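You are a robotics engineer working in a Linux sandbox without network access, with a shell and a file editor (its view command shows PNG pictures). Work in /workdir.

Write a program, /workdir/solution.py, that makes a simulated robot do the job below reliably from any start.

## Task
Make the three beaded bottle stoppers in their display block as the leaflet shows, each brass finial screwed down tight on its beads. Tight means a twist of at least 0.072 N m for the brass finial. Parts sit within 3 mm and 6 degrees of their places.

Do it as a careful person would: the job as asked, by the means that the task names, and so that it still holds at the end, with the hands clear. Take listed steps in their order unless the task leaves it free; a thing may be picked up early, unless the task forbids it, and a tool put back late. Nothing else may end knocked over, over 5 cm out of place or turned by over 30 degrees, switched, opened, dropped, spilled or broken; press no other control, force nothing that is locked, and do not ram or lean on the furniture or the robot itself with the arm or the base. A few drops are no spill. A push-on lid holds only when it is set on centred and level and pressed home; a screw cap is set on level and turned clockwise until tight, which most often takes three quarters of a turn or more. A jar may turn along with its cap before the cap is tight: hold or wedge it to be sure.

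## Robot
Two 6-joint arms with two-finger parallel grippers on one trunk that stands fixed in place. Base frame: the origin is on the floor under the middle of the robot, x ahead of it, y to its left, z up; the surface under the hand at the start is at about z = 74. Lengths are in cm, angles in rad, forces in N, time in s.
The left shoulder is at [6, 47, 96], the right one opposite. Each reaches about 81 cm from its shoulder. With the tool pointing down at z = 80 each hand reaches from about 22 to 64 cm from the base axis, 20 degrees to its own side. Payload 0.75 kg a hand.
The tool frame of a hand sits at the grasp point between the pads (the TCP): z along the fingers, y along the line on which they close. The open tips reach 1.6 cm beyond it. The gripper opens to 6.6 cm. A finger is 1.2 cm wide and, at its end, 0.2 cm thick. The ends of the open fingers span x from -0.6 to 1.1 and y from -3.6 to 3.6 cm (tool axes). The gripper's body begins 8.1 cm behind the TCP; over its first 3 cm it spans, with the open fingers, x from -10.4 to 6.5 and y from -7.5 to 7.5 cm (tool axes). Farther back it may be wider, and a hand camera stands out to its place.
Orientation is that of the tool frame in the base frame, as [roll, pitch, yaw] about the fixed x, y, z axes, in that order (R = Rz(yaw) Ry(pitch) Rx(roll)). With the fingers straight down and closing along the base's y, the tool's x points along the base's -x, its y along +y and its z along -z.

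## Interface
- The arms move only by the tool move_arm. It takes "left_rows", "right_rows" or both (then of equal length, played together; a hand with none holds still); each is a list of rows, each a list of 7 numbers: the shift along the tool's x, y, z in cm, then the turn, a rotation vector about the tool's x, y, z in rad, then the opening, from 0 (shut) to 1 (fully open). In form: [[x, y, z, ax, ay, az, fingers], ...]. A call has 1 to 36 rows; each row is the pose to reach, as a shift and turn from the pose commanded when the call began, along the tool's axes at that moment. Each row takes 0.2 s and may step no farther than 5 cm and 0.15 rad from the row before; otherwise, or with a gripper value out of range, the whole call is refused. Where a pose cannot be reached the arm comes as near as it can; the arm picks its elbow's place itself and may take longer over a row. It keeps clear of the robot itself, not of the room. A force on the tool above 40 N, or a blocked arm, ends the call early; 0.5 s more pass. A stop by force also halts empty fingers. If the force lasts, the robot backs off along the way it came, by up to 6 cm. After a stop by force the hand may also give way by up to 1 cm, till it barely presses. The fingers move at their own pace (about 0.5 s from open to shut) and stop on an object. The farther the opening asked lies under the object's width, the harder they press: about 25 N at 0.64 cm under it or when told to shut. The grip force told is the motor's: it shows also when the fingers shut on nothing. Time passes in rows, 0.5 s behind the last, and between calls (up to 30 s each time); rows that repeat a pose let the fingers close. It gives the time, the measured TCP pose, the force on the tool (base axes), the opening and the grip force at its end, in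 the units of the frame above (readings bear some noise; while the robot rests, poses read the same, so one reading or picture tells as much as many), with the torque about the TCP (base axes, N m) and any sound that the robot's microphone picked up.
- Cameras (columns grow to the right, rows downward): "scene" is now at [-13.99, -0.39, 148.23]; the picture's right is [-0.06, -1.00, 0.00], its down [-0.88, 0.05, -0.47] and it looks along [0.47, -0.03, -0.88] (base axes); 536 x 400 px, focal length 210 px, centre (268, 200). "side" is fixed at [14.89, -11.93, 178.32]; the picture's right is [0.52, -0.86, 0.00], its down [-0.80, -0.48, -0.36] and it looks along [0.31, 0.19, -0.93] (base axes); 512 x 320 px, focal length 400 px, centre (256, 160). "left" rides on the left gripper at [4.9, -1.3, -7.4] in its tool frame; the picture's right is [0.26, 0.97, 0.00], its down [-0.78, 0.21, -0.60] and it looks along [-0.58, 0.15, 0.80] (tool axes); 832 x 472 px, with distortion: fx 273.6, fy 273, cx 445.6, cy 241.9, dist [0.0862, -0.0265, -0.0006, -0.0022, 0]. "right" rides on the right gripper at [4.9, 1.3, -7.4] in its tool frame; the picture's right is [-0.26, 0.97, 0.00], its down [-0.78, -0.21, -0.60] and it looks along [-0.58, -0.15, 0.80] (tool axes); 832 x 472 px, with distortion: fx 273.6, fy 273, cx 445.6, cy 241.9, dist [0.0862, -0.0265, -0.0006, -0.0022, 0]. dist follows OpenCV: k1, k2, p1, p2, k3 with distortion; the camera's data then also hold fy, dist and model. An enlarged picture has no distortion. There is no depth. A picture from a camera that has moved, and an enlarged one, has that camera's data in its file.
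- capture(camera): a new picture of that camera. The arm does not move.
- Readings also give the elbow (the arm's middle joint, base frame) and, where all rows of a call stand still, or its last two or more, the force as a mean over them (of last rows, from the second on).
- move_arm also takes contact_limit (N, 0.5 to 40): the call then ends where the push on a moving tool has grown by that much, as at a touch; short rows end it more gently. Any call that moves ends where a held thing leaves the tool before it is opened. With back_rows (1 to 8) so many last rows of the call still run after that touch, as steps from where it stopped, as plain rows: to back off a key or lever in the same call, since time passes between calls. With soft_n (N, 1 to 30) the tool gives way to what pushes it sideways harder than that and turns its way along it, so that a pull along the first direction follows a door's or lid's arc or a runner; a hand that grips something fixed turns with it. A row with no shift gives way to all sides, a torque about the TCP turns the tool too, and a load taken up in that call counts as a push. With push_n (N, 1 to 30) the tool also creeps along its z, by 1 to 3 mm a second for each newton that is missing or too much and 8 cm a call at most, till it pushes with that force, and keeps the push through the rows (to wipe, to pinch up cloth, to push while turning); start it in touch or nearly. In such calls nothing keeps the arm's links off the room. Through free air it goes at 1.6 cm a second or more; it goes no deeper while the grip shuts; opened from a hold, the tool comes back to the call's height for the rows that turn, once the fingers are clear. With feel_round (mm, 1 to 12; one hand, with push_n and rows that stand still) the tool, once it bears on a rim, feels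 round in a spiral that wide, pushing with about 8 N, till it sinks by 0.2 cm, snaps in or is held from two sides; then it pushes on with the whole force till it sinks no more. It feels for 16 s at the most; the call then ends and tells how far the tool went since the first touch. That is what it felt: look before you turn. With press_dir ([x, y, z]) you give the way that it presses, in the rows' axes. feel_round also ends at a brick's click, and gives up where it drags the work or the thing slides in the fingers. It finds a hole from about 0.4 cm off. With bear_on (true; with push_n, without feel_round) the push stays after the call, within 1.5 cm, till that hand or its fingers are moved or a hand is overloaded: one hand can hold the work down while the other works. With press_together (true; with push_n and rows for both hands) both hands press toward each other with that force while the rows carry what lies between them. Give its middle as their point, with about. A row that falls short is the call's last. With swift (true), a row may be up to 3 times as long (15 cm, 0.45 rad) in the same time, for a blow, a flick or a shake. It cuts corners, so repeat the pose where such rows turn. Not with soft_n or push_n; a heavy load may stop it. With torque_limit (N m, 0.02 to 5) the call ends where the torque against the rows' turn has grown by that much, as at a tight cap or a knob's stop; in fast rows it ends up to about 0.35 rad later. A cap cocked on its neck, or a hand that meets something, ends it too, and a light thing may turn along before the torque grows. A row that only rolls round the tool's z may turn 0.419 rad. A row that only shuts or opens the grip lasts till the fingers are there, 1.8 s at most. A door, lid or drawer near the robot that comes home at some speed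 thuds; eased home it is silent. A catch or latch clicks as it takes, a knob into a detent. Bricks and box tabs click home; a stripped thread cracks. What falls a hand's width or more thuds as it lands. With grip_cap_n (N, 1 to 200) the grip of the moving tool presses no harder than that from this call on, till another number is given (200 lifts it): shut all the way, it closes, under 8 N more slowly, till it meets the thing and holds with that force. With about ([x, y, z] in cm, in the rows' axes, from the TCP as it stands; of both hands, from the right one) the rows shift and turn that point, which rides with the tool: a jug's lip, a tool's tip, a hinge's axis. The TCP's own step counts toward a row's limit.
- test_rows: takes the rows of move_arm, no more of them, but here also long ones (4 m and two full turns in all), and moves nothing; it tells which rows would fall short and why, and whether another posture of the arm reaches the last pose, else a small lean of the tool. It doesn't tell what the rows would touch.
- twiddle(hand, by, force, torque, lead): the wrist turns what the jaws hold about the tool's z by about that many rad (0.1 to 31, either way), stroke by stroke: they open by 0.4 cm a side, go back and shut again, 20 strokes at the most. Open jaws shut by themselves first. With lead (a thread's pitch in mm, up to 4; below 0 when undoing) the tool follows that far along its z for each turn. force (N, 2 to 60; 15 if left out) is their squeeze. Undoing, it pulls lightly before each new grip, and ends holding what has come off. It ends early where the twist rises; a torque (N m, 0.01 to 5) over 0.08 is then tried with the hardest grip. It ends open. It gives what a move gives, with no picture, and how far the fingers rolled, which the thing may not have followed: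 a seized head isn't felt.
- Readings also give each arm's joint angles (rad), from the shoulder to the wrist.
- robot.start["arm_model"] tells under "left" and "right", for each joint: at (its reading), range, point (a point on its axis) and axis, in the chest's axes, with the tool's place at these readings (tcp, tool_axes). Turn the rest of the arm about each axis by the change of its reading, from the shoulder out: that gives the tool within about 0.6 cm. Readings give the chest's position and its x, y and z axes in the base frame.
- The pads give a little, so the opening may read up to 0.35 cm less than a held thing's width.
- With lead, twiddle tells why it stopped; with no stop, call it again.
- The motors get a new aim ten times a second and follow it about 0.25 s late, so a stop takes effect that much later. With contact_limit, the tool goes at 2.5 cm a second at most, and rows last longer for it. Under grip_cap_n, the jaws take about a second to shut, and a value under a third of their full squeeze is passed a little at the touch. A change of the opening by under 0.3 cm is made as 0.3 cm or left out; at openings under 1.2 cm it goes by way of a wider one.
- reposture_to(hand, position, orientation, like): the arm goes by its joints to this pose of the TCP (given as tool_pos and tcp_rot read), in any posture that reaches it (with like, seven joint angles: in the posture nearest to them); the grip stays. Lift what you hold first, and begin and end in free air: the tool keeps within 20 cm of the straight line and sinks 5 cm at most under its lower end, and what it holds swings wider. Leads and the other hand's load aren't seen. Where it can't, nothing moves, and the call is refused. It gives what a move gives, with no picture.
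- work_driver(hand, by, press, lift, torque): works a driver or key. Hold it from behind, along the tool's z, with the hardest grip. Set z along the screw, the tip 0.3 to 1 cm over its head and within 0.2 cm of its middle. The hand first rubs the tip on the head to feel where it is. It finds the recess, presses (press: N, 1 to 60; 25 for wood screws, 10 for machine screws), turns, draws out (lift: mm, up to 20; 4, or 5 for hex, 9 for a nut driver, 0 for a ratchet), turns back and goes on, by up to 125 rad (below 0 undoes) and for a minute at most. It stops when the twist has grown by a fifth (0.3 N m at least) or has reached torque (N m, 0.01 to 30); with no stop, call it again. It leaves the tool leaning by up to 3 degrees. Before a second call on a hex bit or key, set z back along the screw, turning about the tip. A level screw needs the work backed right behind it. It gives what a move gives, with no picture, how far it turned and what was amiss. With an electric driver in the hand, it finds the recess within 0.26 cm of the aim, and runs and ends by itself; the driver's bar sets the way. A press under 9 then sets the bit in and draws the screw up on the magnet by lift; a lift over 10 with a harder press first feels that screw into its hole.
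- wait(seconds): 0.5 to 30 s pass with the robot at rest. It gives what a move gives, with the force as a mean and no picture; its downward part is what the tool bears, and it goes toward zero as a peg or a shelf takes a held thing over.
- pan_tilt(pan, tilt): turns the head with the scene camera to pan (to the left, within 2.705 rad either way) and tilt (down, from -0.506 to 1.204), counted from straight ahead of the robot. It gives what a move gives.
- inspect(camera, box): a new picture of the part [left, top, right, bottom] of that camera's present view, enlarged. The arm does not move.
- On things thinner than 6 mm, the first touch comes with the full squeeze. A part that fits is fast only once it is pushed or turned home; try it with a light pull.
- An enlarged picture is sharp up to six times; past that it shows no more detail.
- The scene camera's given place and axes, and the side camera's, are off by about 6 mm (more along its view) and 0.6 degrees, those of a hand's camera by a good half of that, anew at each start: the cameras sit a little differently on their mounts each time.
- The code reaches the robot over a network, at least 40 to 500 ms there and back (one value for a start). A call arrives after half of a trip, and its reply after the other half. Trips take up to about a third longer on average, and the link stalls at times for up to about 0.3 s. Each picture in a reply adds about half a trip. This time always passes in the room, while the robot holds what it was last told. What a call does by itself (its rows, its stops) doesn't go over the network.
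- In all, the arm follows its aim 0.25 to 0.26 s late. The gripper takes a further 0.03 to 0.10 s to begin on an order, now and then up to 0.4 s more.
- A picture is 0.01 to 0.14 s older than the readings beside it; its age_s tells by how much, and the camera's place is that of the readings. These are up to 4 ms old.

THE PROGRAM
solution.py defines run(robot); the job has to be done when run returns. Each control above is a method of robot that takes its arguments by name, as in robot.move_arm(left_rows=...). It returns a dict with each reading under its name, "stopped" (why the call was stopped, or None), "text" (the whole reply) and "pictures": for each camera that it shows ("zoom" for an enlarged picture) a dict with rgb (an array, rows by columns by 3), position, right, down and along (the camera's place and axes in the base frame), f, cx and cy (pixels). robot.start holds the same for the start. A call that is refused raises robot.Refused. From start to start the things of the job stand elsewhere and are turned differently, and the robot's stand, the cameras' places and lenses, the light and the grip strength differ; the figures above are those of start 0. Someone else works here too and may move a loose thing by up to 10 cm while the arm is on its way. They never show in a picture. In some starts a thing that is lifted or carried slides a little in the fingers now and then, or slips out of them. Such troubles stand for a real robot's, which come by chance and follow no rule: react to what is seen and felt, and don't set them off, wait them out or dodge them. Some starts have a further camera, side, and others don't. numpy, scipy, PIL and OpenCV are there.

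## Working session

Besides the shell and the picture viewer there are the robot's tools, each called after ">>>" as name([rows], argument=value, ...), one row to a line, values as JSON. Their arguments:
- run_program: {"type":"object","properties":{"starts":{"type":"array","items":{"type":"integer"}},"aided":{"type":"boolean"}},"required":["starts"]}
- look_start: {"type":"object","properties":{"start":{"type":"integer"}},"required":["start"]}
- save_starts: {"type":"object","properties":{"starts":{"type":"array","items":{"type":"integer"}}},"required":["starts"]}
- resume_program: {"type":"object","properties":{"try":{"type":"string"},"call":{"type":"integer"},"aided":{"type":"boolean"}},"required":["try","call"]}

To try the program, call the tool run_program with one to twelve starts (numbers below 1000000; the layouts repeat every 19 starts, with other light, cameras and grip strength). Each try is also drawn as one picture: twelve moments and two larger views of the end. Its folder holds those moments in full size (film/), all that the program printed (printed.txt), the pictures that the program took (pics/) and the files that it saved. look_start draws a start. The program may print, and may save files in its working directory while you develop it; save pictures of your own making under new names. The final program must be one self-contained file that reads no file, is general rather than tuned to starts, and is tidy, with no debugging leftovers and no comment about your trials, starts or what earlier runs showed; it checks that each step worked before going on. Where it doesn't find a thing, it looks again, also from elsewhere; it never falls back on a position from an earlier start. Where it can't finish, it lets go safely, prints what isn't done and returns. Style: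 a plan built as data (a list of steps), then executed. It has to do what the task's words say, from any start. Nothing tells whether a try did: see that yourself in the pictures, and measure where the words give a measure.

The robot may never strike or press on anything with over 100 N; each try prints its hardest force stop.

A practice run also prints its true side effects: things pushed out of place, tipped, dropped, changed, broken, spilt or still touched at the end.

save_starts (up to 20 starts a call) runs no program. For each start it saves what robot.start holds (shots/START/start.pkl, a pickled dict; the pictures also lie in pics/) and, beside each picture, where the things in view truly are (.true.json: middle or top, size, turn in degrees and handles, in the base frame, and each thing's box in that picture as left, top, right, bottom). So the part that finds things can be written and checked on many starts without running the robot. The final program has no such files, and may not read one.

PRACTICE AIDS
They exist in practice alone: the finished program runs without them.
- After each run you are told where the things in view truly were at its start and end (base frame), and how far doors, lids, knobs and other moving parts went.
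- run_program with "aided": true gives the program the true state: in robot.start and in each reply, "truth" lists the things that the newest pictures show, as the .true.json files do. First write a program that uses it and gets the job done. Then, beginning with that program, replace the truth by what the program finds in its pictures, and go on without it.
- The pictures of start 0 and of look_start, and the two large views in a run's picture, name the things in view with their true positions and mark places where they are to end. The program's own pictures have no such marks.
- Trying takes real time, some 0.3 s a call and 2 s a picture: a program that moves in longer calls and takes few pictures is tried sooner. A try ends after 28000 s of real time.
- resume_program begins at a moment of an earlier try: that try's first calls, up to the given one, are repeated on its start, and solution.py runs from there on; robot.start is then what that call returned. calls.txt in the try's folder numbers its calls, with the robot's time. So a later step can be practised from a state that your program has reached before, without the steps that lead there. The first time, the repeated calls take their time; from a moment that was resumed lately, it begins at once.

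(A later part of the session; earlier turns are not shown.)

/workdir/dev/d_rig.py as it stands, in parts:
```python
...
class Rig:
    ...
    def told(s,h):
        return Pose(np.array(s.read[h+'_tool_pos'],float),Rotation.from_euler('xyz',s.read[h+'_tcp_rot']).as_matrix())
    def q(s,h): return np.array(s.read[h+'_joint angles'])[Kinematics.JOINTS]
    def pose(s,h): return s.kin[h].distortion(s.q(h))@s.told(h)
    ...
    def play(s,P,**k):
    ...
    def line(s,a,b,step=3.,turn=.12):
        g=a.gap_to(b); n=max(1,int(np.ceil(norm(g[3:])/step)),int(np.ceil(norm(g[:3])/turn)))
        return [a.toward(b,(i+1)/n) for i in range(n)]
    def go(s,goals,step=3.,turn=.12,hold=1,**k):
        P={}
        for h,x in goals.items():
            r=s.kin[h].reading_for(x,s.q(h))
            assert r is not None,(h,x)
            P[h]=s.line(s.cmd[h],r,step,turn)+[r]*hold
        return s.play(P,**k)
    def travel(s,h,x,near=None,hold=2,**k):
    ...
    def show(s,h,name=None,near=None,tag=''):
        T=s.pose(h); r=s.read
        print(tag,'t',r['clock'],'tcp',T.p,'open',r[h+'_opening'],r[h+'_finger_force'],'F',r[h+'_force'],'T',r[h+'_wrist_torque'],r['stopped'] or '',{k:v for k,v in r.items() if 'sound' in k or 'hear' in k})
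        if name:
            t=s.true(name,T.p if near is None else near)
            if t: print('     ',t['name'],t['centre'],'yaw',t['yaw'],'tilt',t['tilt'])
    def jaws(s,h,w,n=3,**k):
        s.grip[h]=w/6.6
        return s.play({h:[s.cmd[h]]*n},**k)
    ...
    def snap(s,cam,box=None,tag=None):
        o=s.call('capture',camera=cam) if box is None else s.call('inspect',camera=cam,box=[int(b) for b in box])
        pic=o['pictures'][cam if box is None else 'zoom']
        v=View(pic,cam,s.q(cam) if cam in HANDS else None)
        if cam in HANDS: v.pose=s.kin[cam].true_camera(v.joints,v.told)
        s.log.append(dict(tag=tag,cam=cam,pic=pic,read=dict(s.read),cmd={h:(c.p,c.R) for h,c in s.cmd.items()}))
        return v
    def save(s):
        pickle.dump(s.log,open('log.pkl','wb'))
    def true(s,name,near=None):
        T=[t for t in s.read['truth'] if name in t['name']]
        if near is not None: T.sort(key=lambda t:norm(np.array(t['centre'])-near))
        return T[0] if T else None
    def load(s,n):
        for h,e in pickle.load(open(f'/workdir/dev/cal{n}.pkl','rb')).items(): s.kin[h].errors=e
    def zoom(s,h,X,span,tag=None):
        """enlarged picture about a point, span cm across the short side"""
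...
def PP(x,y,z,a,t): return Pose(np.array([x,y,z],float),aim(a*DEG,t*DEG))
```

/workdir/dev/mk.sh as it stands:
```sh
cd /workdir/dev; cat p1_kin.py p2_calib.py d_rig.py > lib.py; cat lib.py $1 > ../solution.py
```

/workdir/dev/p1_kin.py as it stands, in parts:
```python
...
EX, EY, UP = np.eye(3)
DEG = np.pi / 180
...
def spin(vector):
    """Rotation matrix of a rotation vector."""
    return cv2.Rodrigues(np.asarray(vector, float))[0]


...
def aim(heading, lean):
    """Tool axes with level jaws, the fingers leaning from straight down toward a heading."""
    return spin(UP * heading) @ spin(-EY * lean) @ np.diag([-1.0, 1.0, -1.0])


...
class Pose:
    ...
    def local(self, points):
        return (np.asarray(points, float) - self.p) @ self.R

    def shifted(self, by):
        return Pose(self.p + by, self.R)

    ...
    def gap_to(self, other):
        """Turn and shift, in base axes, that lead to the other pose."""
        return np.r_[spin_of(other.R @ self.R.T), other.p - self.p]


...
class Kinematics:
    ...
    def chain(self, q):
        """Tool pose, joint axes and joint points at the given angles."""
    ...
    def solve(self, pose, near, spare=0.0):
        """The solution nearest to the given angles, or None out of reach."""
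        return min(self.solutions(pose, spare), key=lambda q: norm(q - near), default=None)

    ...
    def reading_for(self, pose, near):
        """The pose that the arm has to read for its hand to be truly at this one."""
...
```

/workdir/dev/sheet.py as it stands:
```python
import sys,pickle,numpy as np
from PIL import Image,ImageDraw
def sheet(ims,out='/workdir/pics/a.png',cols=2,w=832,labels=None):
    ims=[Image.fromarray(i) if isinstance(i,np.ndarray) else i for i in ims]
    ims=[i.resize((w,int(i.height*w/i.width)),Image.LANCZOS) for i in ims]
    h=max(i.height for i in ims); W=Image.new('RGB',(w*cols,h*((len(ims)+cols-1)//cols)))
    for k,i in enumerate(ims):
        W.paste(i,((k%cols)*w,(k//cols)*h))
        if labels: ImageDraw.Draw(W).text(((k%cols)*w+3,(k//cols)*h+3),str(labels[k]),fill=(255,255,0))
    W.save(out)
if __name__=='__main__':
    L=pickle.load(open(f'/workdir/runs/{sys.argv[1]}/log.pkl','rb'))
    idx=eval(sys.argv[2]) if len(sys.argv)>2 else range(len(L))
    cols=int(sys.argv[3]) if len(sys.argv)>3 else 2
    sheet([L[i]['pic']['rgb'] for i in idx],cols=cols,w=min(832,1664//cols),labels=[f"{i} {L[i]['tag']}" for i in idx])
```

```bash
cd /workdir/dev; head -14 ../runs/007_start3/printed.txt; python3 sheet.py 007_start3 "[0,1,2,3,4,5]" 3
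```

```text
   settle [-0.51  0.06 -0.  ] [-0.14 -0.31 -0.4 ]
   settle [-0.35 -0.11  0.05] [ 0.12 -0.18  0.2 ]
   settle [ 0.19 -0.33 -0.15] [0.17 0.06 0.2 ]
   settle [ 0.4  -0.22  0.06] [0.12 0.08 0.22]
   settle [ 0.4  -0.22 -0.  ] [0.11 0.08 0.18]
   settle [-0.35 -0.28  0.15] [ 0.05 -0.12 -0.12]
   settle [-0.25 -0.4   0.11] [ 0.11 -0.06  0.06]
   settle [-0.09  0.29 -0.01] [-0.11 -0.04  0.16]
   settle [ 0.02  0.18 -0.05] [-0.1   0.01  0.18]
   settle [ 0.18 -0.11  0.12] [0.1  0.1  0.29]
pre t 19.0 tcp [ 50.92 -24.15  76.66] open 4.21 0.1 F [-1.8, -1.0, -1.6] T [-0.01, -0.07, -0.03]  {}
      stopper stem [52.1, -24.2, 76.5] yaw -90.0 tilt 90
closed t 21.0 tcp [ 50.93 -24.13  76.87] open 2.89 23.2 F [-3.6, -1.1, -0.1] T [0.01, -0.13, 0.01]  {}
      stopper stem [52.1, -24.4, 76.6] yaw -91.0 tilt 90
```

View /workdir/pics/a.png

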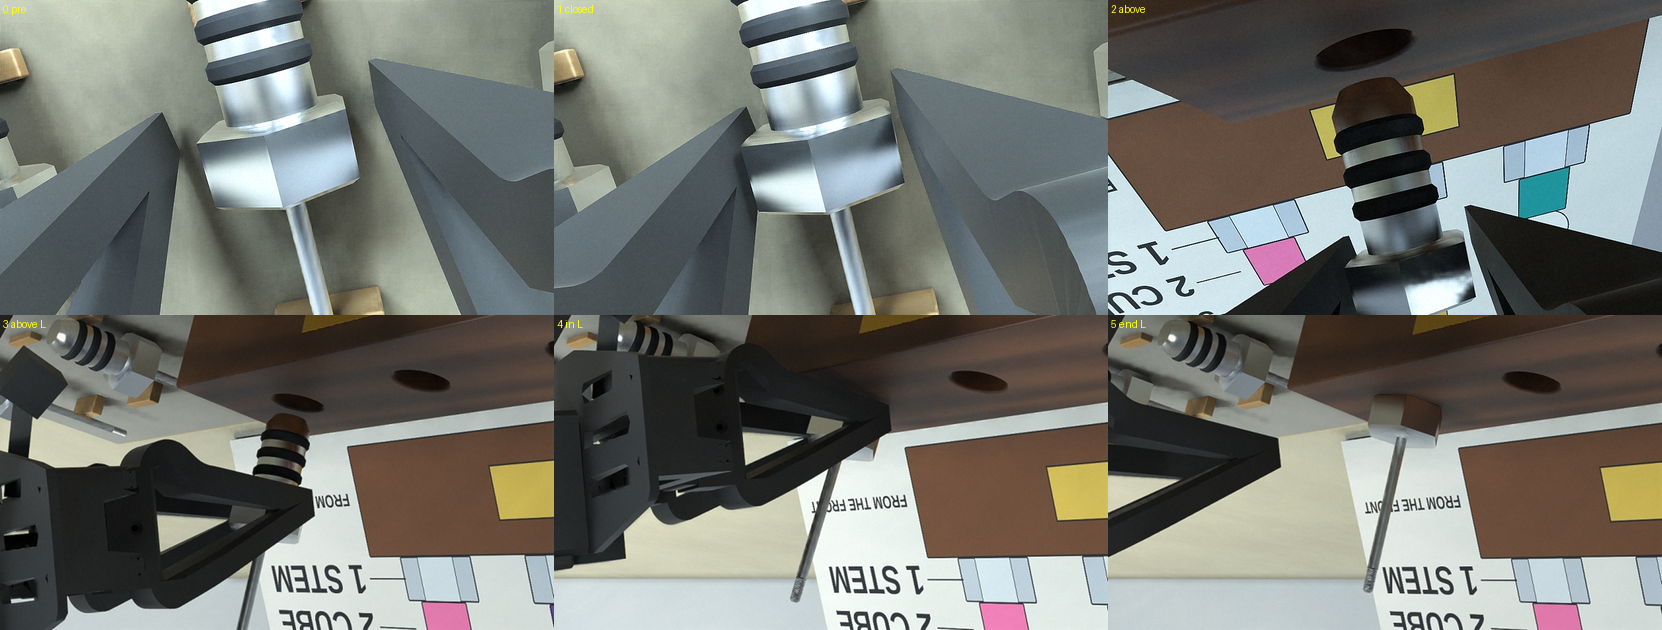

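```bash
cd /workdir/dev; cat > e5.py <<'E'
def run(robot):
    b=Rig(robot); b.load(3)
    R='right'; K=b.kin[R]
    b.go({'left':PP(30,30,95,-55,35),R:PP(51,-2,92,45,30)},hold=4)
    q0=K.solve(b.cmd[R],b.q(R)); out=[]
    amp=np.array([.5,1.5,1.5,.7,.8,.6])*1e-3*2
    s=0
    for d in [1]*9+[-1]*18+[1]*15+[0]*2+[-4,-4,-1,-1,8,1,1,-8,-1,0,0]:
        s+=d; q=q0+s*amp; P=K.chain(q)[0]
        b.play({R:[P,P]})
        m=K.solve(b.told(R),q)
        out.append(f"{s:3d} {np.round((m-q0)*1e3,1)} e {np.round((q-m)*1e3,1)}")
    print('\n'.join(out))
E
sh mk.sh e5.py
```

```text
(no output)
```

>>> run_program(starts=[3])

```text
start 3: the program ran to its end; ended at 59 s after 56 calls; force stops 0; side effects: none; picture: runs/008_start3/film.png
truly, at the start (base frame, cm): stopper stem middle [52.1, -18.0, 76.5], turned -90.0 degrees; teal cube bead middle [29.6, 3.2, 76.1], turned 7.0 degrees; white round bead middle [40.8, 12.2, 76.1], turned 173.0 degrees; pink barrel bead middle [59.9, 5.6, 76.1], turned -135.0 degrees; stopper stem middle [52.1, -24.2, 76.5], turned -90.0 degrees; purple cube bead middle [56.7, 26.2, 76.1], turned -86.0 degrees; yellow round bead middle [53.7, 38.1, 76.1], turned -136.0 degrees; teal barrel bead middle [38.9, 3.1, 76.1], turned 164.0 degrees; stopper stem middle [52.1, -30.4, 76.5], turned -90.0 degrees; pink cube bead middle [48.7, 40.1, 76.1], turned 111.0 degrees; blue round bead middle [43.5, 6.4, 76.1], turned -137.0 degrees; white barrel bead middle [38.3, -1.0, 76.1], turned -29.0 degrees; brass finial middle [49.4, -34.6, 76.1], turned -102.0 degrees; brass finial middle [38.3, 7.6, 76.1], turned -130.0 degrees; brass finial middle [41.9, -33.2, 76.1], turned 64.0 degrees; beige project board middle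 [45.5, 1.0, 75.1], turned -90.0 degrees
truly, at the end (base frame, cm): stopper stem middle [52.1, -18.0, 76.5], turned -90.0 degrees; teal cube bead middle [29.6, 3.2, 76.1], turned 7.0 degrees; white round bead middle [40.8, 12.2, 76.1], turned 173.0 degrees; pink barrel bead middle [59.9, 5.6, 76.1], turned -135.0 degrees; stopper stem middle [52.1, -24.2, 76.5], turned -90.0 degrees; purple cube bead middle [56.7, 26.2, 76.1], turned -86.0 degrees; yellow round bead middle [53.7, 38.1, 76.1], turned -136.0 degrees; teal barrel bead middle [38.9, 3.1, 76.1], turned 164.0 degrees; stopper stem middle [52.1, -30.4, 76.5], turned -90.0 degrees; pink cube bead middle [48.7, 40.1, 76.1], turned 111.0 degrees; blue round bead middle [43.5, 6.4, 76.1], turned -137.0 degrees; white barrel bead middle [38.3, -1.0, 76.1], turned -29.0 degrees; brass finial middle [49.4, -34.6, 76.1], turned -102.0 degrees; brass finial middle [38.3, 7.6, 76.1], turned -130.0 degrees; brass finial middle [41.9, -33.2, 76.1], turned 64.0 degrees; display block middle [52.0, 1.0, 77.3], turned -90.0 degrees
5 [ -3.1  15.8 -23.6  -2.    5.5  -4.5] e [ -1.9 -30.8   8.6  -5.  -13.5  -1.5]
 -6 [ -3.6  14.2 -25.   -1.5   3.5  -7. ] e [ -2.4 -32.2   7.   -6.9 -13.1  -0.2]
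 -7 [ -7.    9.4 -25.3  -0.4   0.7 -12.3] e [ -0.  -30.4   4.3  -9.4 -11.9   3.9]
 -8 [ -7.4   8.1 -28.3  -1.2  -1.  -13.8] e [ -0.6 -32.1   4.3 -10.  -11.8   4.2]
 -9 [ -7.5  -1.3 -27.5  -5.1 -15.5 -13.8] e [ -1.5 -25.7   0.5  -7.5   1.1   3. ]
 -8 [ -8.   -1.1 -30.2 -12.3 -13.2  -5.3] e [ -0.  -22.9   6.2   1.1   0.4  -4.3]
 -7 [ -7.7   0.5 -28.3 -13.4  -8.7  -3.4] e [  0.7 -21.5   7.3   3.6  -2.5  -5. ]
 -6 [ -7.3  -1.  -22.   -8.8  -1.4  -2.8] e [  1.3 -17.    4.    0.4  -8.2  -4.4]
 -5 [ -7.4  -1.9 -16.5  -6.4  -9.9  -3.6] e [  2.4 -13.1   1.5  -0.6   1.9  -2.4]
 -4 [ -7.8  -1.5 -16.8  -4.3  -5.1  -4.5] e [  3.8 -10.5   4.8  -1.3  -1.3  -0.3]
 -3 [-6.5 -2.  -9.5 -2.7 -6.9 -2.7] e [ 3.5 -7.   0.5 -1.5  2.1 -0.9]
 -2 [-5.3 -1.7 -7.3 -1.2  4.6  0.9] e [ 3.3 -4.3  1.3 -1.6 -7.8 -3.3]
 -1 [-3.6 -1.4 -8.5 -2.2  0.6  2.9] e [ 2.6 -1.6  5.5  0.8 -2.2 -4.1]
  0 [-1.6 -2.3 -4.9 -2.9 -0.2  5.9] e [ 1.6  2.3  4.9  2.9  0.2 -5.9]
  1 [-2.3  0.  -0.9  4.1  3.5  2.6] e [ 3.3  3.   3.9 -2.7 -1.9 -1.4]
  2 [-0.6  0.4  6.9  3.1 -0.7  4.7] e [ 2.6  5.6 -0.9 -0.3  3.9 -2.3]
  3 [0.2 6.  9.5 5.9 5.  8.1] e [ 2.8  3.  -0.5 -1.7 -0.2 -4.5]
  4 [ 0.3  8.5  5.4 11.6  8.7  3.7] e [ 3.7  3.5  6.6 -6.  -2.3  1.1]
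  5 [ 4.2 15.   8.3  6.6 16.2 10.6] e [ 0.8  0.   6.7  0.4 -8.2 -4.6]
  6 [ 3.8 19.4  6.8  8.7 17.3  8. ] e [ 2.2 -1.4 11.2 -0.3 -7.7 -0.8]
  6 [ 3.9 19.4  7.9  8.7 16.3  8.1] e [ 2.1 -1.4 10.1 -0.3 -6.7 -0.9]
  6 [ 4.2 19.5  8.2  8.5 15.7  8.4] e [ 1.8 -1.5  9.8 -0.1 -6.1 -1.2]
  2 [ 3.9 19.8  8.1  8.1  4.6  7.3] e [ -1.9 -13.8  -2.1  -5.3  -1.4  -4.9]
 -2 [ 1.8 19.3 -8.9 -0.6  8.2  8.4] e [ -3.8 -25.3   2.9  -2.2 -11.4 -10.8]
 -3 [  1.4  19.  -11.6  -1.7   6.2   7. ] e [ -4.4 -28.    2.6  -2.5 -11.  -10.6]
 -4 [ -1.8  18.1 -16.5  -3.5   5.    3.7] e [ -2.2 -30.1   4.5  -2.1 -11.4  -8.5]
  4 [ 1.4 17.7 -5.3  4.2 13.2  6. ] e [ 2.6 -5.7 17.3  1.4 -6.8 -1.2]
  5 [ 1.1 18.6  5.6  9.8 10.3  5.6] e [ 3.9 -3.6  9.4 -2.8 -2.3  0.4]
  6 [ 1.7 17.5 15.7 13.   8.3  6.7] e [ 4.3  0.5  2.3 -4.6  1.3  0.5]
 -2 [ 1.4 17.9 -6.1 -5.6  6.8  6. ] e [ -3.4 -23.9   0.1   2.8 -10.   -8.4]
 -3 [ -1.7  18.4 -11.9   3.    0.2  -0.5] e [ -1.3 -27.4   2.9  -7.2  -5.   -3.1]
 -3 [ -1.4  18.1 -12.7   1.6  -0.7   0.6] e [ -1.6 -27.1   3.7  -5.8  -4.1  -4.2]
 -3 [ -1.5  17.5 -12.3   1.7  -1.5   0.4] e [ -1.5 -26.5   3.3  -5.9  -3.3  -4. ]
```

```bash
cd /workdir; head -20 runs/008_start3/printed.txt
```

```text
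  1 [ 0.8 -2.6  7.   2.8 -1.8  5.2] e [ 0.2  5.6 -4.  -1.4  3.4 -4. ]
  2 [-0.3  2.   5.1  6.7  2.6  0.9] e [ 2.3  4.   0.9 -3.9  0.6  1.5]
  3 [0.8 2.9 6.2 6.  2.6 2.3] e [ 2.2  6.1  2.8 -1.8  2.2  1.3]
  4 [1.3 6.1 8.4 9.7 4.1 4. ] e [ 2.7  5.9  3.6 -4.1  2.3  0.8]
  5 [ 2.4 12.3  9.2  7.7 11.   8.1] e [ 2.6  2.7  5.8 -0.7 -3.  -2.1]
  6 [ 3.2 16.5  8.   9.9 17.   9.4] e [ 2.8  1.5 10.  -1.5 -7.4 -2.2]
  7 [ 3.5 19.3  9.7 12.9 15.5  6.9] e [ 3.5  1.7 11.3 -3.1 -4.3  1.5]
  8 [ 4.4 22.5 12.1 16.6 16.8  9. ] e [ 3.6  1.5 11.9 -5.4 -4.   0.6]
  9 [ 5.4 27.5 18.4 17.5 23.5  9.6] e [ 3.6 -0.5  8.6 -4.9 -9.1  1.2]
  8 [ 6.  28.3 17.6 14.7 14.5 13.4] e [ 2.  -4.3  6.4 -3.5 -1.7 -3.8]
  7 [ 5.5 27.4 18.3 16.1 19.6 10.4] e [ 1.5 -6.4  2.7 -6.3 -8.4 -2. ]
  6 [ 6.2 28.1 16.9 13.  15.5 11.1] e [ -0.2 -10.1   1.1  -4.6  -5.9  -3.9]
  5 [ 5.6 28.1 13.2 11.3 16.1 10.7] e [ -0.6 -13.1   1.8  -4.3  -8.1  -4.7]
  4 [ 5.9 27.3 13.  11.8  9.1  9.6] e [ -1.9 -15.3  -1.   -6.2  -2.7  -4.8]
  3 [ 6.  25.8 14.2  2.9  9.4 10.9] e [ -3.  -16.8  -5.2   1.3  -4.6  -7.3]
  2 [ 5.4 27.5  5.9  4.3 13.1  7.7] e [ -3.4 -21.5   0.1  -1.5  -9.9  -5.3]
  1 [ 4.5 27.3 -4.7  1.6 11.9  7.7] e [ -3.5 -24.3   7.7  -0.2 -10.3  -6.5]
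  0 [ 3.5 25.9 -3.1  3.5  9.9  3.8] e [ -3.5 -25.9   3.1  -3.5  -9.9  -3.8]
 -1 [ 3.8 25.2 -3.3 -0.7  8.7  5. ] e [ -4.8 -28.2   0.3  -0.7 -10.3  -6.2]
 -2 [-1.  24.  -3.5  5.   3.3 -2.9] e [ -1.  -30.   -2.5  -7.8  -6.5   0.5]
```

```bash
cd /workdir/dev; cat >> d_rig.py <<'E'
def creep(b,h,x,n=6,rise=1.2,v=False):
    """come down onto pose x in steps, correcting by the readings"""
    K=b.kin[h]; bias=np.zeros(6)
    for i in range(n+1):
        t=K.reading_for(x.shifted(UP*rise*(1-i/n)),b.q(h))
        c=Pose(t.p+bias[3:],spin(bias[:3])@t.R)
        b.play({h:b.line(b.cmd[h],c,.5,.05)+[c]})
        g=b.told(h).gap_to(t); bias+=g*.6
        if v: print('   creep',g[3:])
    return bias
def at(b,h,x,bias,**k):
    t=b.kin[h].reading_for(x,b.q(h)); c=Pose(t.p+bias[3:],spin(bias[:3])@t.R)
    step=k.pop('step',.15)
    return b.play({h:b.line(b.cmd[h],c,step,.05)+[c]},**k)
def grasp(c,a,t,depth=.95): 
    R=aim(a*DEG,t*DEG); return Pose(np.array(c)-R@np.array([.25,0,depth]),R)
E
cat > e6.py <<'E'
def run(robot):
    b=Rig(robot); b.load(3)
    b.base=pickle.load(open('/workdir/shots/3/start.pkl','rb'))['pictures']
    R='right'; N='white barrel'
    try:
        c=np.array([38.3,-1,76.1])+[-.2,.17,-.1]
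        G=grasp(c,45,30)
        b.go({R:b.pose(R).shifted([-2,-2,6])})
        b.travel(R,G.shifted([0,0,8]),near=[.9,.3,1.5,0,.8,0]); b.jaws(R,3.4)
        b.go({R:G.shifted([0,0,2])},step=1.5); b.snap(R)
        print(b.true(N))
        creep(b,R,G,v=True); b.show(R,N,tag='pre')
        b.jaws(R,0,5); b.show(R,N,tag='closed')
        off=b.pose(R).local(np.array(b.true(N)['centre'])+[-.2,.17,-.1]); print(off)
        b.go({R:G.shifted([0,0,13])},step=2); b.show(R,N,tag='lifted')
        tip=np.array([51.85,-5.85,86.65]); Rr=aim(42*DEG,30*DEG)
        for dx,dy in [(0,0),(.15,0),(0,.15),(-.25,0),(0,-.25),(.35,0)]:
            X=Pose(tip+[dx,dy,.9]-Rr@off,Rr)
            b.go({R:X.shifted([0,0,2.5])},step=1.5)
            bias=creep(b,R,X.shifted([0,0,.25])); b.show(R,N,tag=f'above {dx} {dy}')
            if dx==0 and dy==0: b.zoom(R,tip,5,'above'); b.zoom('left',tip,7,'above L')
            for z in (-.3,-.7):
                at(b,R,X.shifted([0,0,z]),bias); b.show(R,N,tag=f' z {z}')
            t=b.true('stem',tip); print('      stem',t['centre'],t['tilt'])
            at(b,R,X.shifted([0,0,2.5]),bias,step=.6)
    finally:
        b.save()
E
sh mk.sh e6.py
```

```text
(no output)
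```

>>> resume_program(try="007_start3", call=44, aided=true)

```text
start 3: the program ran to its end; ended at 163 s after 82 calls; force stops 0; side effects: white barrel bead is still touched; picture: runs/009_start3/film.png
truly, at the start (base frame, cm): stopper stem middle [52.1, -18.0, 76.5], turned -90.0 degrees; teal cube bead middle [29.6, 3.2, 76.1], turned 7.0 degrees; white round bead middle [40.8, 12.2, 76.1], turned 173.0 degrees; pink barrel bead middle [59.9, 5.6, 76.1], turned -135.0 degrees; stopper stem middle [52.1, -24.2, 76.5], turned -90.0 degrees; purple cube bead middle [56.7, 26.2, 76.1], turned -86.0 degrees; yellow round bead middle [53.7, 38.1, 76.1], turned -136.0 degrees; teal barrel bead middle [38.9, 3.1, 76.1], turned 164.0 degrees; stopper stem middle [52.1, -30.4, 76.5], turned -90.0 degrees; pink cube bead middle [48.7, 40.1, 76.1], turned 111.0 degrees; blue round bead middle [43.5, 6.4, 76.1], turned -137.0 degrees; white barrel bead middle [38.3, -1.0, 76.1], turned -29.0 degrees; brass finial middle [49.4, -34.6, 76.1], turned -102.0 degrees; brass finial middle [38.3, 7.6, 76.1], turned -130.0 degrees; brass finial middle [41.9, -33.2, 76.1], turned 64.0 degrees; beige project board middle [45.5, 1.0, 75.1], turned -90.0 degrees
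truly, at the end (base frame, cm): stopper stem middle [52.1, -18.0, 76.5], turned -90.0 degrees; teal cube bead middle [29.6, 3.2, 76.1], turned 7.0 degrees; white round bead middle [40.8, 12.2, 76.1], turned 173.0 degrees; pink barrel bead middle [59.9, 5.6, 76.1], turned -135.0 degrees; stopper stem middle [51.9, -6.0, 81.5], turned -79.0 degrees; purple cube bead middle [56.7, 26.2, 76.1], turned -86.0 degrees; yellow round bead middle [53.7, 38.1, 76.1], turned -136.0 degrees; teal barrel bead middle [38.9, 3.1, 76.1], turned 164.0 degrees; stopper stem middle [52.1, -30.4, 76.5], turned -90.0 degrees; pink cube bead middle [48.7, 40.1, 76.1], turned 111.0 degrees; blue round bead middle [43.5, 6.4, 76.1], turned -137.0 degrees; white barrel bead middle [52.0, -6.6, 87.9], turned -28.0 degrees; brass finial middle [49.4, -34.6, 76.1], turned -102.0 degrees; brass finial middle [38.3, 7.6, 76.1], turned -130.0 degrees; brass finial middle [41.9, -33.2, 76.1], turned 64.0 degrees; display block middle [52.0, 1.0, 77.3], turned -90.0 degrees
09, 0.04]  {}
      white barrel bead [52.3, -6.0, 88.2] yaw -31.0 tilt 1
 z -0.3 t 102.9 tcp [51.98 -6.   88.52] open 1.61 23.4 F [-0.6, -0.4, 4.5] T [-0.09, 0.07, 0.02]  {}
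      white barrel bead [52.2, -6.0, 87.7] yaw -31.0 tilt 1
 z -0.7 t 104.3 tcp [52.   -5.94 88.54] open 1.61 22.8 F [-2.4, -1.8, 7.2] T [0.0, 0.01, -0.01]  {}
      white barrel bead [52.3, -6.0, 87.7] yaw -31.0 tilt 1
      stem [52.0, -6.0, 81.5] 1
above 0 0.15 t 115.0 tcp [51.72 -5.88 88.78] open 1.61 23.3 F [-0.1, -0.9, -0.2] T [0.06, -0.02, -0.01]  {}
      white barrel bead [52.0, -5.9, 88.0] yaw -30.0 tilt 1
 z -0.3 t 116.9 tcp [51.65 -5.89 88.12] open 1.61 22.7 F [0.1, 0.2, 1.5] T [-0.09, 0.05, -0.01]  {}
      white barrel bead [52.0, -5.9, 87.3] yaw -30.0 tilt 1
 z -0.7 t 118.3 tcp [51.65 -5.88 87.79] open 1.61 22.7 F [0.7, -0.6, 0.0] T [-0.08, 0.07, 0.0]  {}
      white barrel bead [52.0, -5.9, 87.0] yaw -30.0 tilt 1
      stem [52.0, -6.0, 81.5] 0
above -0.25 0 t 129.3 tcp [51.35 -6.04 88.73] open 1.61 23.3 F [0.3, -0.3, 0.9] T [-0.05, 0.06, 0.04]  {}
      white barrel bead [51.7, -6.0, 88.0] yaw -30.0 tilt 0
 z -0.3 t 131.1 tcp [51.49 -6.   88.36] open 1.61 23.1 F [-0.1, 0.5, 2.2] T [-0.06, 0.03, -0.01]  {}
      white barrel bead [51.8, -6.0, 87.6] yaw -30.0 tilt 1
 z -0.7 t 132.6 tcp [51.51 -6.01 87.89] open 1.61 23.2 F [-0.4, 0.6, 1.6] T [-0.06, 0.07, 0.04]  {}
      white barrel bead [51.8, -6.0, 87.1] yaw -30.0 tilt 1
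      stem [51.9, -6.1, 81.5] 0
above 0 -0.25 t 143.5 tcp [51.69 -6.32 88.85] open 1.61 22.6 F [0.0, -1.0, 1.5] T [-0.09, 0.04, -0.03]  {}
      white barrel bead [52.0, -6.3, 88.0] yaw -30.0 tilt 1
 z -0.3 t 145.4 tcp [51.74 -6.23 88.28] open 1.61 23.4 F [-0.7, 0.1, 1.5] T [-0.07, 0.07, -0.01]  {}
      white barrel bead [52.1, -6.2, 87.5] yaw -30.0 tilt 1
 z -0.7 t 146.8 tcp [51.77 -6.18 87.9 ] open 1.61 22.6 F [0.1, 0.5, 1.2] T [-0.11, 0.08, 0.02]  {}
      white barrel bead [52.1, -6.2, 87.1] yaw -30.0 tilt 1
      stem [52.0, -6.1, 81.5] 1
above 0.35 0 t 157.7 tcp [52.16 -6.19 88.85] open 1.59 23.1 F [0.8, -0.1, 0.9] T [-0.07, 0.1, 0.0]  {}
      white barrel bead [52.5, -6.2, 88.1] yaw -28.0 tilt 1
 z -0.3 t 159.5 tcp [52.19 -6.07 88.54] open 1.59 23.0 F [0.1, -0.1, 5.4] T [-0.07, 0.07, 0.02]  {}
      white barrel bead [52.5, -6.1, 87.8] yaw -28.0 tilt 1
 z -0.7 t 161.0 tcp [52.3  -5.95 88.54] open 1.59 23.4 F [-0.7, -0.4, 6.7] T [-0.04, 0.08, 0.01]  {}
      white barrel bead [52.6, -6.0, 87.8] yaw -28.0 tilt 1
      stem [52.0, -5.9, 81.5] 2
```

```bash
cd /workdir; cat runs/009*/printed.txt | cut -c1-110 | head -45
```

```text
travel [ 1.06  0.49  1.91 -1.79  0.87  2.34] [ 0.99  0.55  1.59 -0.21  0.51  0.37]
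  lowest 83.88784724338613
{'name': 'white barrel bead', 'centre': [38.3, -1.0, 76.1], 'size': [1.8, 1.8, 1.8], 'yaw': -29.0, 'tilt': 0, 
   creep [ 0.01 -0.29 -1.38]
   creep [-0.05 -0.3  -0.68]
   creep [ 0.05 -0.04 -0.2 ]
   creep [ 0.04  0.03 -0.14]
   creep [0.06 0.14 0.15]
   creep [0.13 0.2  0.19]
   creep [0.03 0.11 0.02]
pre t 71.1 tcp [37.89 -1.12 76.92] open 3.38 0.0 F [-1.4, -2.9, 2.9] T [-0.07, 0.05, 0.03]  {}
      white barrel bead [38.3, -1.0, 76.1] yaw -29.0 tilt 0
closed t 72.9 tcp [37.9  -0.99 76.94] open 1.61 23.5 F [-0.8, -1.3, 0.5] T [-0.06, 0.04, -0.03]  {}
      white barrel bead [38.3, -0.9, 76.2] yaw -29.0 tilt 0
[0.14 0.04 0.89]
lifted t 75.3 tcp [37.69 -1.5  89.27] open 1.61 23.6 F [0.2, 1.0, -2.3] T [0.06, -0.05, -0.01]  {}
      white barrel bead [38.0, -1.4, 88.4] yaw -29.0 tilt 1
above 0 0 t 86.4 tcp [51.72 -5.98 88.91] open 1.61 22.8 F [-0.5, -0.1, 1.7] T [-0.04, 0.04, 0.03]  {}
      white barrel bead [52.0, -6.0, 88.1] yaw -31.0 tilt 1
 z -0.3 t 88.6 tcp [51.71 -5.93 88.36] open 1.61 23.1 F [0.7, 0.7, 1.9] T [-0.08, 0.03, 0.02]  {}
      white barrel bead [52.0, -6.0, 87.6] yaw -31.0 tilt 1
 z -0.7 t 90.0 tcp [51.76 -5.9  87.96] open 1.61 23.4 F [0.4, 0.5, 1.5] T [-0.02, 0.02, -0.01]  {}
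      white barrel bead [52.1, -5.9, 87.2] yaw -31.0 tilt 1
      stem [52.0, -6.0, 81.5] 0
above 0.15 0 t 100.9 tcp [51.95 -6.01 88.99] open 1.61 23.1 F [0.8, 0.8, 1.2] T [-0.04, 0.09, 0.04]  {}
      white barrel bead [52.3, -6.0, 88.2] yaw -31.0 tilt 1
 z -0.3 t 102.9 tcp [51.98 -6.   88.52] open 1.61 23.4 F [-0.6, -0.4, 4.5] T [-0.09, 0.07, 0.02]  {}
      white barrel bead [52.2, -6.0, 87.7] yaw -31.0 tilt 1
 z -0.7 t 104.3 tcp [52.   -5.94 88.54] open 1.61 22.8 F [-2.4, -1.8, 7.2] T [0.0, 0.01, -0.01]  {}
      white barrel bead [52.3, -6.0, 87.7] yaw -31.0 tilt 1
      stem [52.0, -6.0, 81.5] 1
above 0 0.15 t 115.0 tcp [51.72 -5.88 88.78] open 1.61 23.3 F [-0.1, -0.9, -0.2] T [0.06, -0.02, -0.01]  {}
      white barrel bead [52.0, -5.9, 88.0] yaw -30.0 tilt 1
 z -0.3 t 116.9 tcp [51.65 -5.89 88.12] open 1.61 22.7 F [0.1, 0.2, 1.5] T [-0.09, 0.05, -0.01]  {}
      white barrel bead [52.0, -5.9, 87.3] yaw -30.0 tilt 1
 z -0.7 t 118.3 tcp [51.65 -5.88 87.79] open 1.61 22.7 F [0.7, -0.6, 0.0] T [-0.08, 0.07, 0.0]  {}
      white barrel bead [52.0, -5.9, 87.0] yaw -30.0 tilt 1
      stem [52.0, -6.0, 81.5] 0
above -0.25 0 t 129.3 tcp [51.35 -6.04 88.73] open 1.61 23.3 F [0.3, -0.3, 0.9] T [-0.05, 0.06, 0.04]  {}
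      white barrel bead [51.7, -6.0, 88.0] yaw -30.0 tilt 0
 z -0.3 t 131.1 tcp [51.49 -6.   88.36] open 1.61 23.1 F [-0.1, 0.5, 2.2] T [-0.06, 0.03, -0.01]  {}
      white barrel bead [51.8, -6.0, 87.6] yaw -30.0 tilt 1
 z -0.7 t 132.6 tcp [51.51 -6.01 87.89] open 1.61 23.2 F [-0.4, 0.6, 1.6] T [-0.06, 0.07, 0.04]  {}
      white barrel bead [51.8, -6.0, 87.1] yaw -30.0 tilt 1
      stem [51.9, -6.1, 81.5] 0
```

```bash
cd /workdir/dev; cat >> d_rig.py <<'E'
OFF=np.array([-.25,.12,-.12])
def fetch(b,R,N,a,t,near=None,depth=.95):
    c=np.array(b.true(N,near)['centre'])+OFF
    G=grasp(c,a,t,depth)
    b.go({R:G.shifted([0,0,89-G.p[2]])}); b.jaws(R,3.8)
    b.go({R:G.shifted([0,0,3])},step=2); b.snap(R)
    c=np.array(b.true(N,c)['centre'])+OFF
    G=grasp(c,a,t,depth); b.go({R:G.shifted([0,0,1.5])},step=1)
    creep(b,R,G.shifted([0,0,.1]))
    b.jaws(R,0,5); b.show(R,N,tag='closed')
    off=b.pose(R).local(np.array(b.true(N,c)['centre'])+OFF)
    b.go({R:G.shifted([0,0,14])},step=2)
    return off
E
cat > e7.py <<'E'
def run(robot):
    b=Rig(robot); b.load(3)
    b.base=pickle.load(open('/workdir/shots/3/start.pkl','rb'))['pictures']
    R='right'
    try:
        b.go({R:b.pose(R).shifted([-2,-2,6])})
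        b.travel(R,PP(38,-5,90,45,30),near=[.9,.3,1.5,0,.8,0])
        tip=np.array([52,-6,86.85])+OFF; Rr=aim(42*DEG,30*DEG)
        for k,(N,a) in enumerate([('teal cube',7+90),('blue round',45),('white barrel',45)]):
            off=fetch(b,R,N,a if k else 97,30 if k else 30)
            X=Pose(tip+[0,0,.9]-Rr@off,Rr)
            b.go({R:X.shifted([0,0,2.5])},step=2)
            bias=creep(b,R,X.shifted([0,0,.25]))
            at(b,R,X.shifted([0,0,-.7]),bias); b.show(R,N,tag='on')
            at(b,R,X.shifted([0,0,-5.8+1.8*k]),bias,step=.4); b.show(R,N,tag='down')
            b.jaws(R,3.4,4); b.show(R,N,tag='open')
            at(b,R,X.shifted([0,0,3]),bias,step=1.5)
        off=fetch(b,R,'finial',45,30,np.array([41.9,-33.2,76]),1.05); print(off)
        X=Pose(tip+[0,0,.85]-Rr@off,Rr)
        b.go({R:X.shifted([0,0,2.5])},step=2)
        bias=creep(b,R,X.shifted([0,0,.25])); b.show(R,'finial',tag='above')
        b.zoom('left',tip-[0,0,2],12,'above L'); b.zoom(R,tip,5,'above')
        for z in (-.1,-.4,-.7,-1):
            at(b,R,X.shifted([0,0,z]),bias); b.show(R,'finial',tag=f'z {z}')
        b.zoom('left',tip-[0,0,2],12,'on L')
    finally:
        b.save()
E
sh mk.sh e7.py
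```

```text
(no output)
```

>>> resume_program(try="007_start3", call=44, aided=true)

```text
start 3: the program crashed; ended at 137 s after 54 calls; force stops 0; side effects: none; picture: runs/010_start3/film.png
truly, at the start (base frame, cm): stopper stem middle [52.1, -18.0, 76.5], turned -90.0 degrees; teal cube bead middle [29.6, 3.2, 76.1], turned 7.0 degrees; white round bead middle [40.8, 12.2, 76.1], turned 173.0 degrees; pink barrel bead middle [59.9, 5.6, 76.1], turned -135.0 degrees; stopper stem middle [52.1, -24.2, 76.5], turned -90.0 degrees; purple cube bead middle [56.7, 26.2, 76.1], turned -86.0 degrees; yellow round bead middle [53.7, 38.1, 76.1], turned -136.0 degrees; teal barrel bead middle [38.9, 3.1, 76.1], turned 164.0 degrees; stopper stem middle [52.1, -30.4, 76.5], turned -90.0 degrees; pink cube bead middle [48.7, 40.1, 76.1], turned 111.0 degrees; blue round bead middle [43.5, 6.4, 76.1], turned -137.0 degrees; white barrel bead middle [38.3, -1.0, 76.1], turned -29.0 degrees; brass finial middle [49.4, -34.6, 76.1], turned -102.0 degrees; brass finial middle [38.3, 7.6, 76.1], turned -130.0 degrees; brass finial middle [41.9, -33.2, 76.1], turned 64.0 degrees; beige project board middle [45.5, 1.0, 75.1], turned -90.0 degrees
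truly, at the end (base frame, cm): stopper stem middle [52.1, -18.0, 76.5], turned -90.0 degrees; teal cube bead middle [51.9, -5.9, 81.7], turned -47.0 degrees; white round bead middle [40.8, 12.2, 76.1], turned 173.0 degrees; pink barrel bead middle [59.9, 5.6, 76.1], turned -135.0 degrees; stopper stem middle [51.9, -6.0, 81.5], turned -79.0 degrees; purple cube bead middle [56.7, 26.2, 76.1], turned -86.0 degrees; yellow round bead middle [53.7, 38.1, 76.1], turned -136.0 degrees; teal barrel bead middle [38.9, 3.1, 76.1], turned 164.0 degrees; stopper stem middle [52.1, -30.4, 76.5], turned -90.0 degrees; pink cube bead middle [48.7, 40.1, 76.1], turned 111.0 degrees; blue round bead middle [52.0, -6.0, 83.5], turned -139.0 degrees; brass finial middle [49.4, -34.6, 76.1], turned -102.0 degrees; brass finial middle [38.3, 7.6, 76.1], turned -130.0 degrees; brass finial middle [41.9, -33.2, 76.1], turned 64.0 degrees; display block middle [52.0, 1.0, 77.3], turned -90.0 degrees; beige project board middle [45.5, 1.0, 75.1], turned -90.0 degrees
travel [ 1.06  0.49  1.91 -1.79  0.87  2.34] [ 0.94  0.37  1.7  -0.14  0.56  0.26]
  lowest 87.0376644591195
closed t 76.3 tcp [29.43  3.07 76.97] open 1.79 22.7 F [-1.9, -3.1, 0.4] T [-0.01, 0.02, 0.01]  {}
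      teal cube bead [29.6, 3.3, 76.1] yaw 7.0 tilt 0
on t 92.4 tcp [51.6  -6.   88.21] open 1.79 23.4 F [1.7, 0.8, 1.1] T [-0.07, 0.09, -0.04]  {}
      teal cube bead [51.9, -6.1, 87.4] yaw -48.0 tilt 1
down t 95.8 tcp [51.55 -5.97 82.97] open 1.79 22.8 F [-0.3, 0.8, 1.4] T [-0.01, 0.05, -0.01]  {}
      teal cube bead [51.9, -6.0, 82.2] yaw -48.0 tilt 1
open t 97.6 tcp [51.5  -6.02 82.84] open 3.41 0.1 F [-2.4, -1.6, 1.6] T [0.05, -0.07, 0.0]  {}
      teal cube bead [51.9, -6.0, 81.7] yaw -48.0 tilt 0
closed t 116.6 tcp [43.02  6.34 77.04] open 2.21 22.7 F [-2.0, -3.9, 3.3] T [0.09, 0.02, -0.01]  {}
      blue round bead [43.5, 6.4, 76.1] yaw -137.0 tilt 0
on t 131.3 tcp [51.56 -5.96 88.12] open 2.21 22.7 F [0.2, 0.4, 1.2] T [-0.07, 0.02, 0.03]  {}
      blue round bead [51.9, -6.0, 87.2] yaw -140.0 tilt 0
down t 134.0 tcp [51.6  -5.87 84.84] open 2.21 22.9 F [1.0, 0.5, 1.3] T [-0.06, 0.04, 0.03]  {}
      blue round bead [51.9, -5.9, 83.9] yaw -140.0 tilt 0
open t 135.6 tcp [51.57 -5.86 84.78] open 3.41 0.1 F [1.0, 0.4, 1.1] T [-0.03, 0.04, 0.01]  {}
      blue round bead [52.0, -6.0, 83.5] yaw -139.0 tilt 0
Traceback (most recent call last):
  File "solution.py", line 488, in run
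    off=fetch(b,R,N,a if k else 97,30 if k else 30)
  File "solution.py", line 468, in fetch
    c=np.array(b.true(N,near)['centre'])+OFF
               ~~~~~~~~~~~~~~^^^^^^^^^^
TypeError: 'NoneType' object is not subscriptable
```

```bash
cd /workdir; cat runs/010*/printed.txt | cut -c1-110 | head -30; tail -2 runs/010*/calls.txt; cd dev; python3 sheet.py 010_start3 "[-3,-2,-1]" 3
```

```text
travel [ 1.06  0.49  1.91 -1.79  0.87  2.34] [ 0.94  0.37  1.7  -0.14  0.56  0.26]
  lowest 87.0376644591195
closed t 76.3 tcp [29.43  3.07 76.97] open 1.79 22.7 F [-1.9, -3.1, 0.4] T [-0.01, 0.02, 0.01]  {}
      teal cube bead [29.6, 3.3, 76.1] yaw 7.0 tilt 0
on t 92.4 tcp [51.6  -6.   88.21] open 1.79 23.4 F [1.7, 0.8, 1.1] T [-0.07, 0.09, -0.04]  {}
      teal cube bead [51.9, -6.1, 87.4] yaw -48.0 tilt 1
down t 95.8 tcp [51.55 -5.97 82.97] open 1.79 22.8 F [-0.3, 0.8, 1.4] T [-0.01, 0.05, -0.01]  {}
      teal cube bead [51.9, -6.0, 82.2] yaw -48.0 tilt 1
open t 97.6 tcp [51.5  -6.02 82.84] open 3.41 0.1 F [-2.4, -1.6, 1.6] T [0.05, -0.07, 0.0]  {}
      teal cube bead [51.9, -6.0, 81.7] yaw -48.0 tilt 0
closed t 116.6 tcp [43.02  6.34 77.04] open 2.21 22.7 F [-2.0, -3.9, 3.3] T [0.09, 0.02, -0.01]  {}
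      blue round bead [43.5, 6.4, 76.1] yaw -137.0 tilt 0
on t 131.3 tcp [51.56 -5.96 88.12] open 2.21 22.7 F [0.2, 0.4, 1.2] T [-0.07, 0.02, 0.03]  {}
      blue round bead [51.9, -6.0, 87.2] yaw -140.0 tilt 0
down t 134.0 tcp [51.6  -5.87 84.84] open 2.21 22.9 F [1.0, 0.5, 1.3] T [-0.06, 0.04, 0.03]  {}
      blue round bead [51.9, -5.9, 83.9] yaw -140.0 tilt 0
open t 135.6 tcp [51.57 -5.86 84.78] open 3.41 0.1 F [1.0, 0.4, 1.1] T [-0.03, 0.04, 0.01]  {}
      blue round bead [52.0, -6.0, 83.5] yaw -139.0 tilt 0
Traceback (most recent call last):
  File "solution.py", line 488, in run
    off=fetch(b,R,N,a if k else 97,30 if k else 30)
  File "solution.py", line 468, in fetch
    c=np.array(b.true(N,near)['centre'])+OFF
               ~~~~~~~~~~~~~~^^^^^^^^^^
TypeError: 'NoneType' object is not subscriptable
97 135.6 s move_arm
98 137.4 s move_armTraceback (most recent call last):
  File "/workdir/dev/sheet.py", line 15, in <module>
    sheet([L[i]['pic']['rgb'] for i in idx],cols=cols,w=min(832,1664//cols),labels=[f"{i} {L[i]['tag']}" for i in idx])
           ~^^^
IndexError: list index out of range
```

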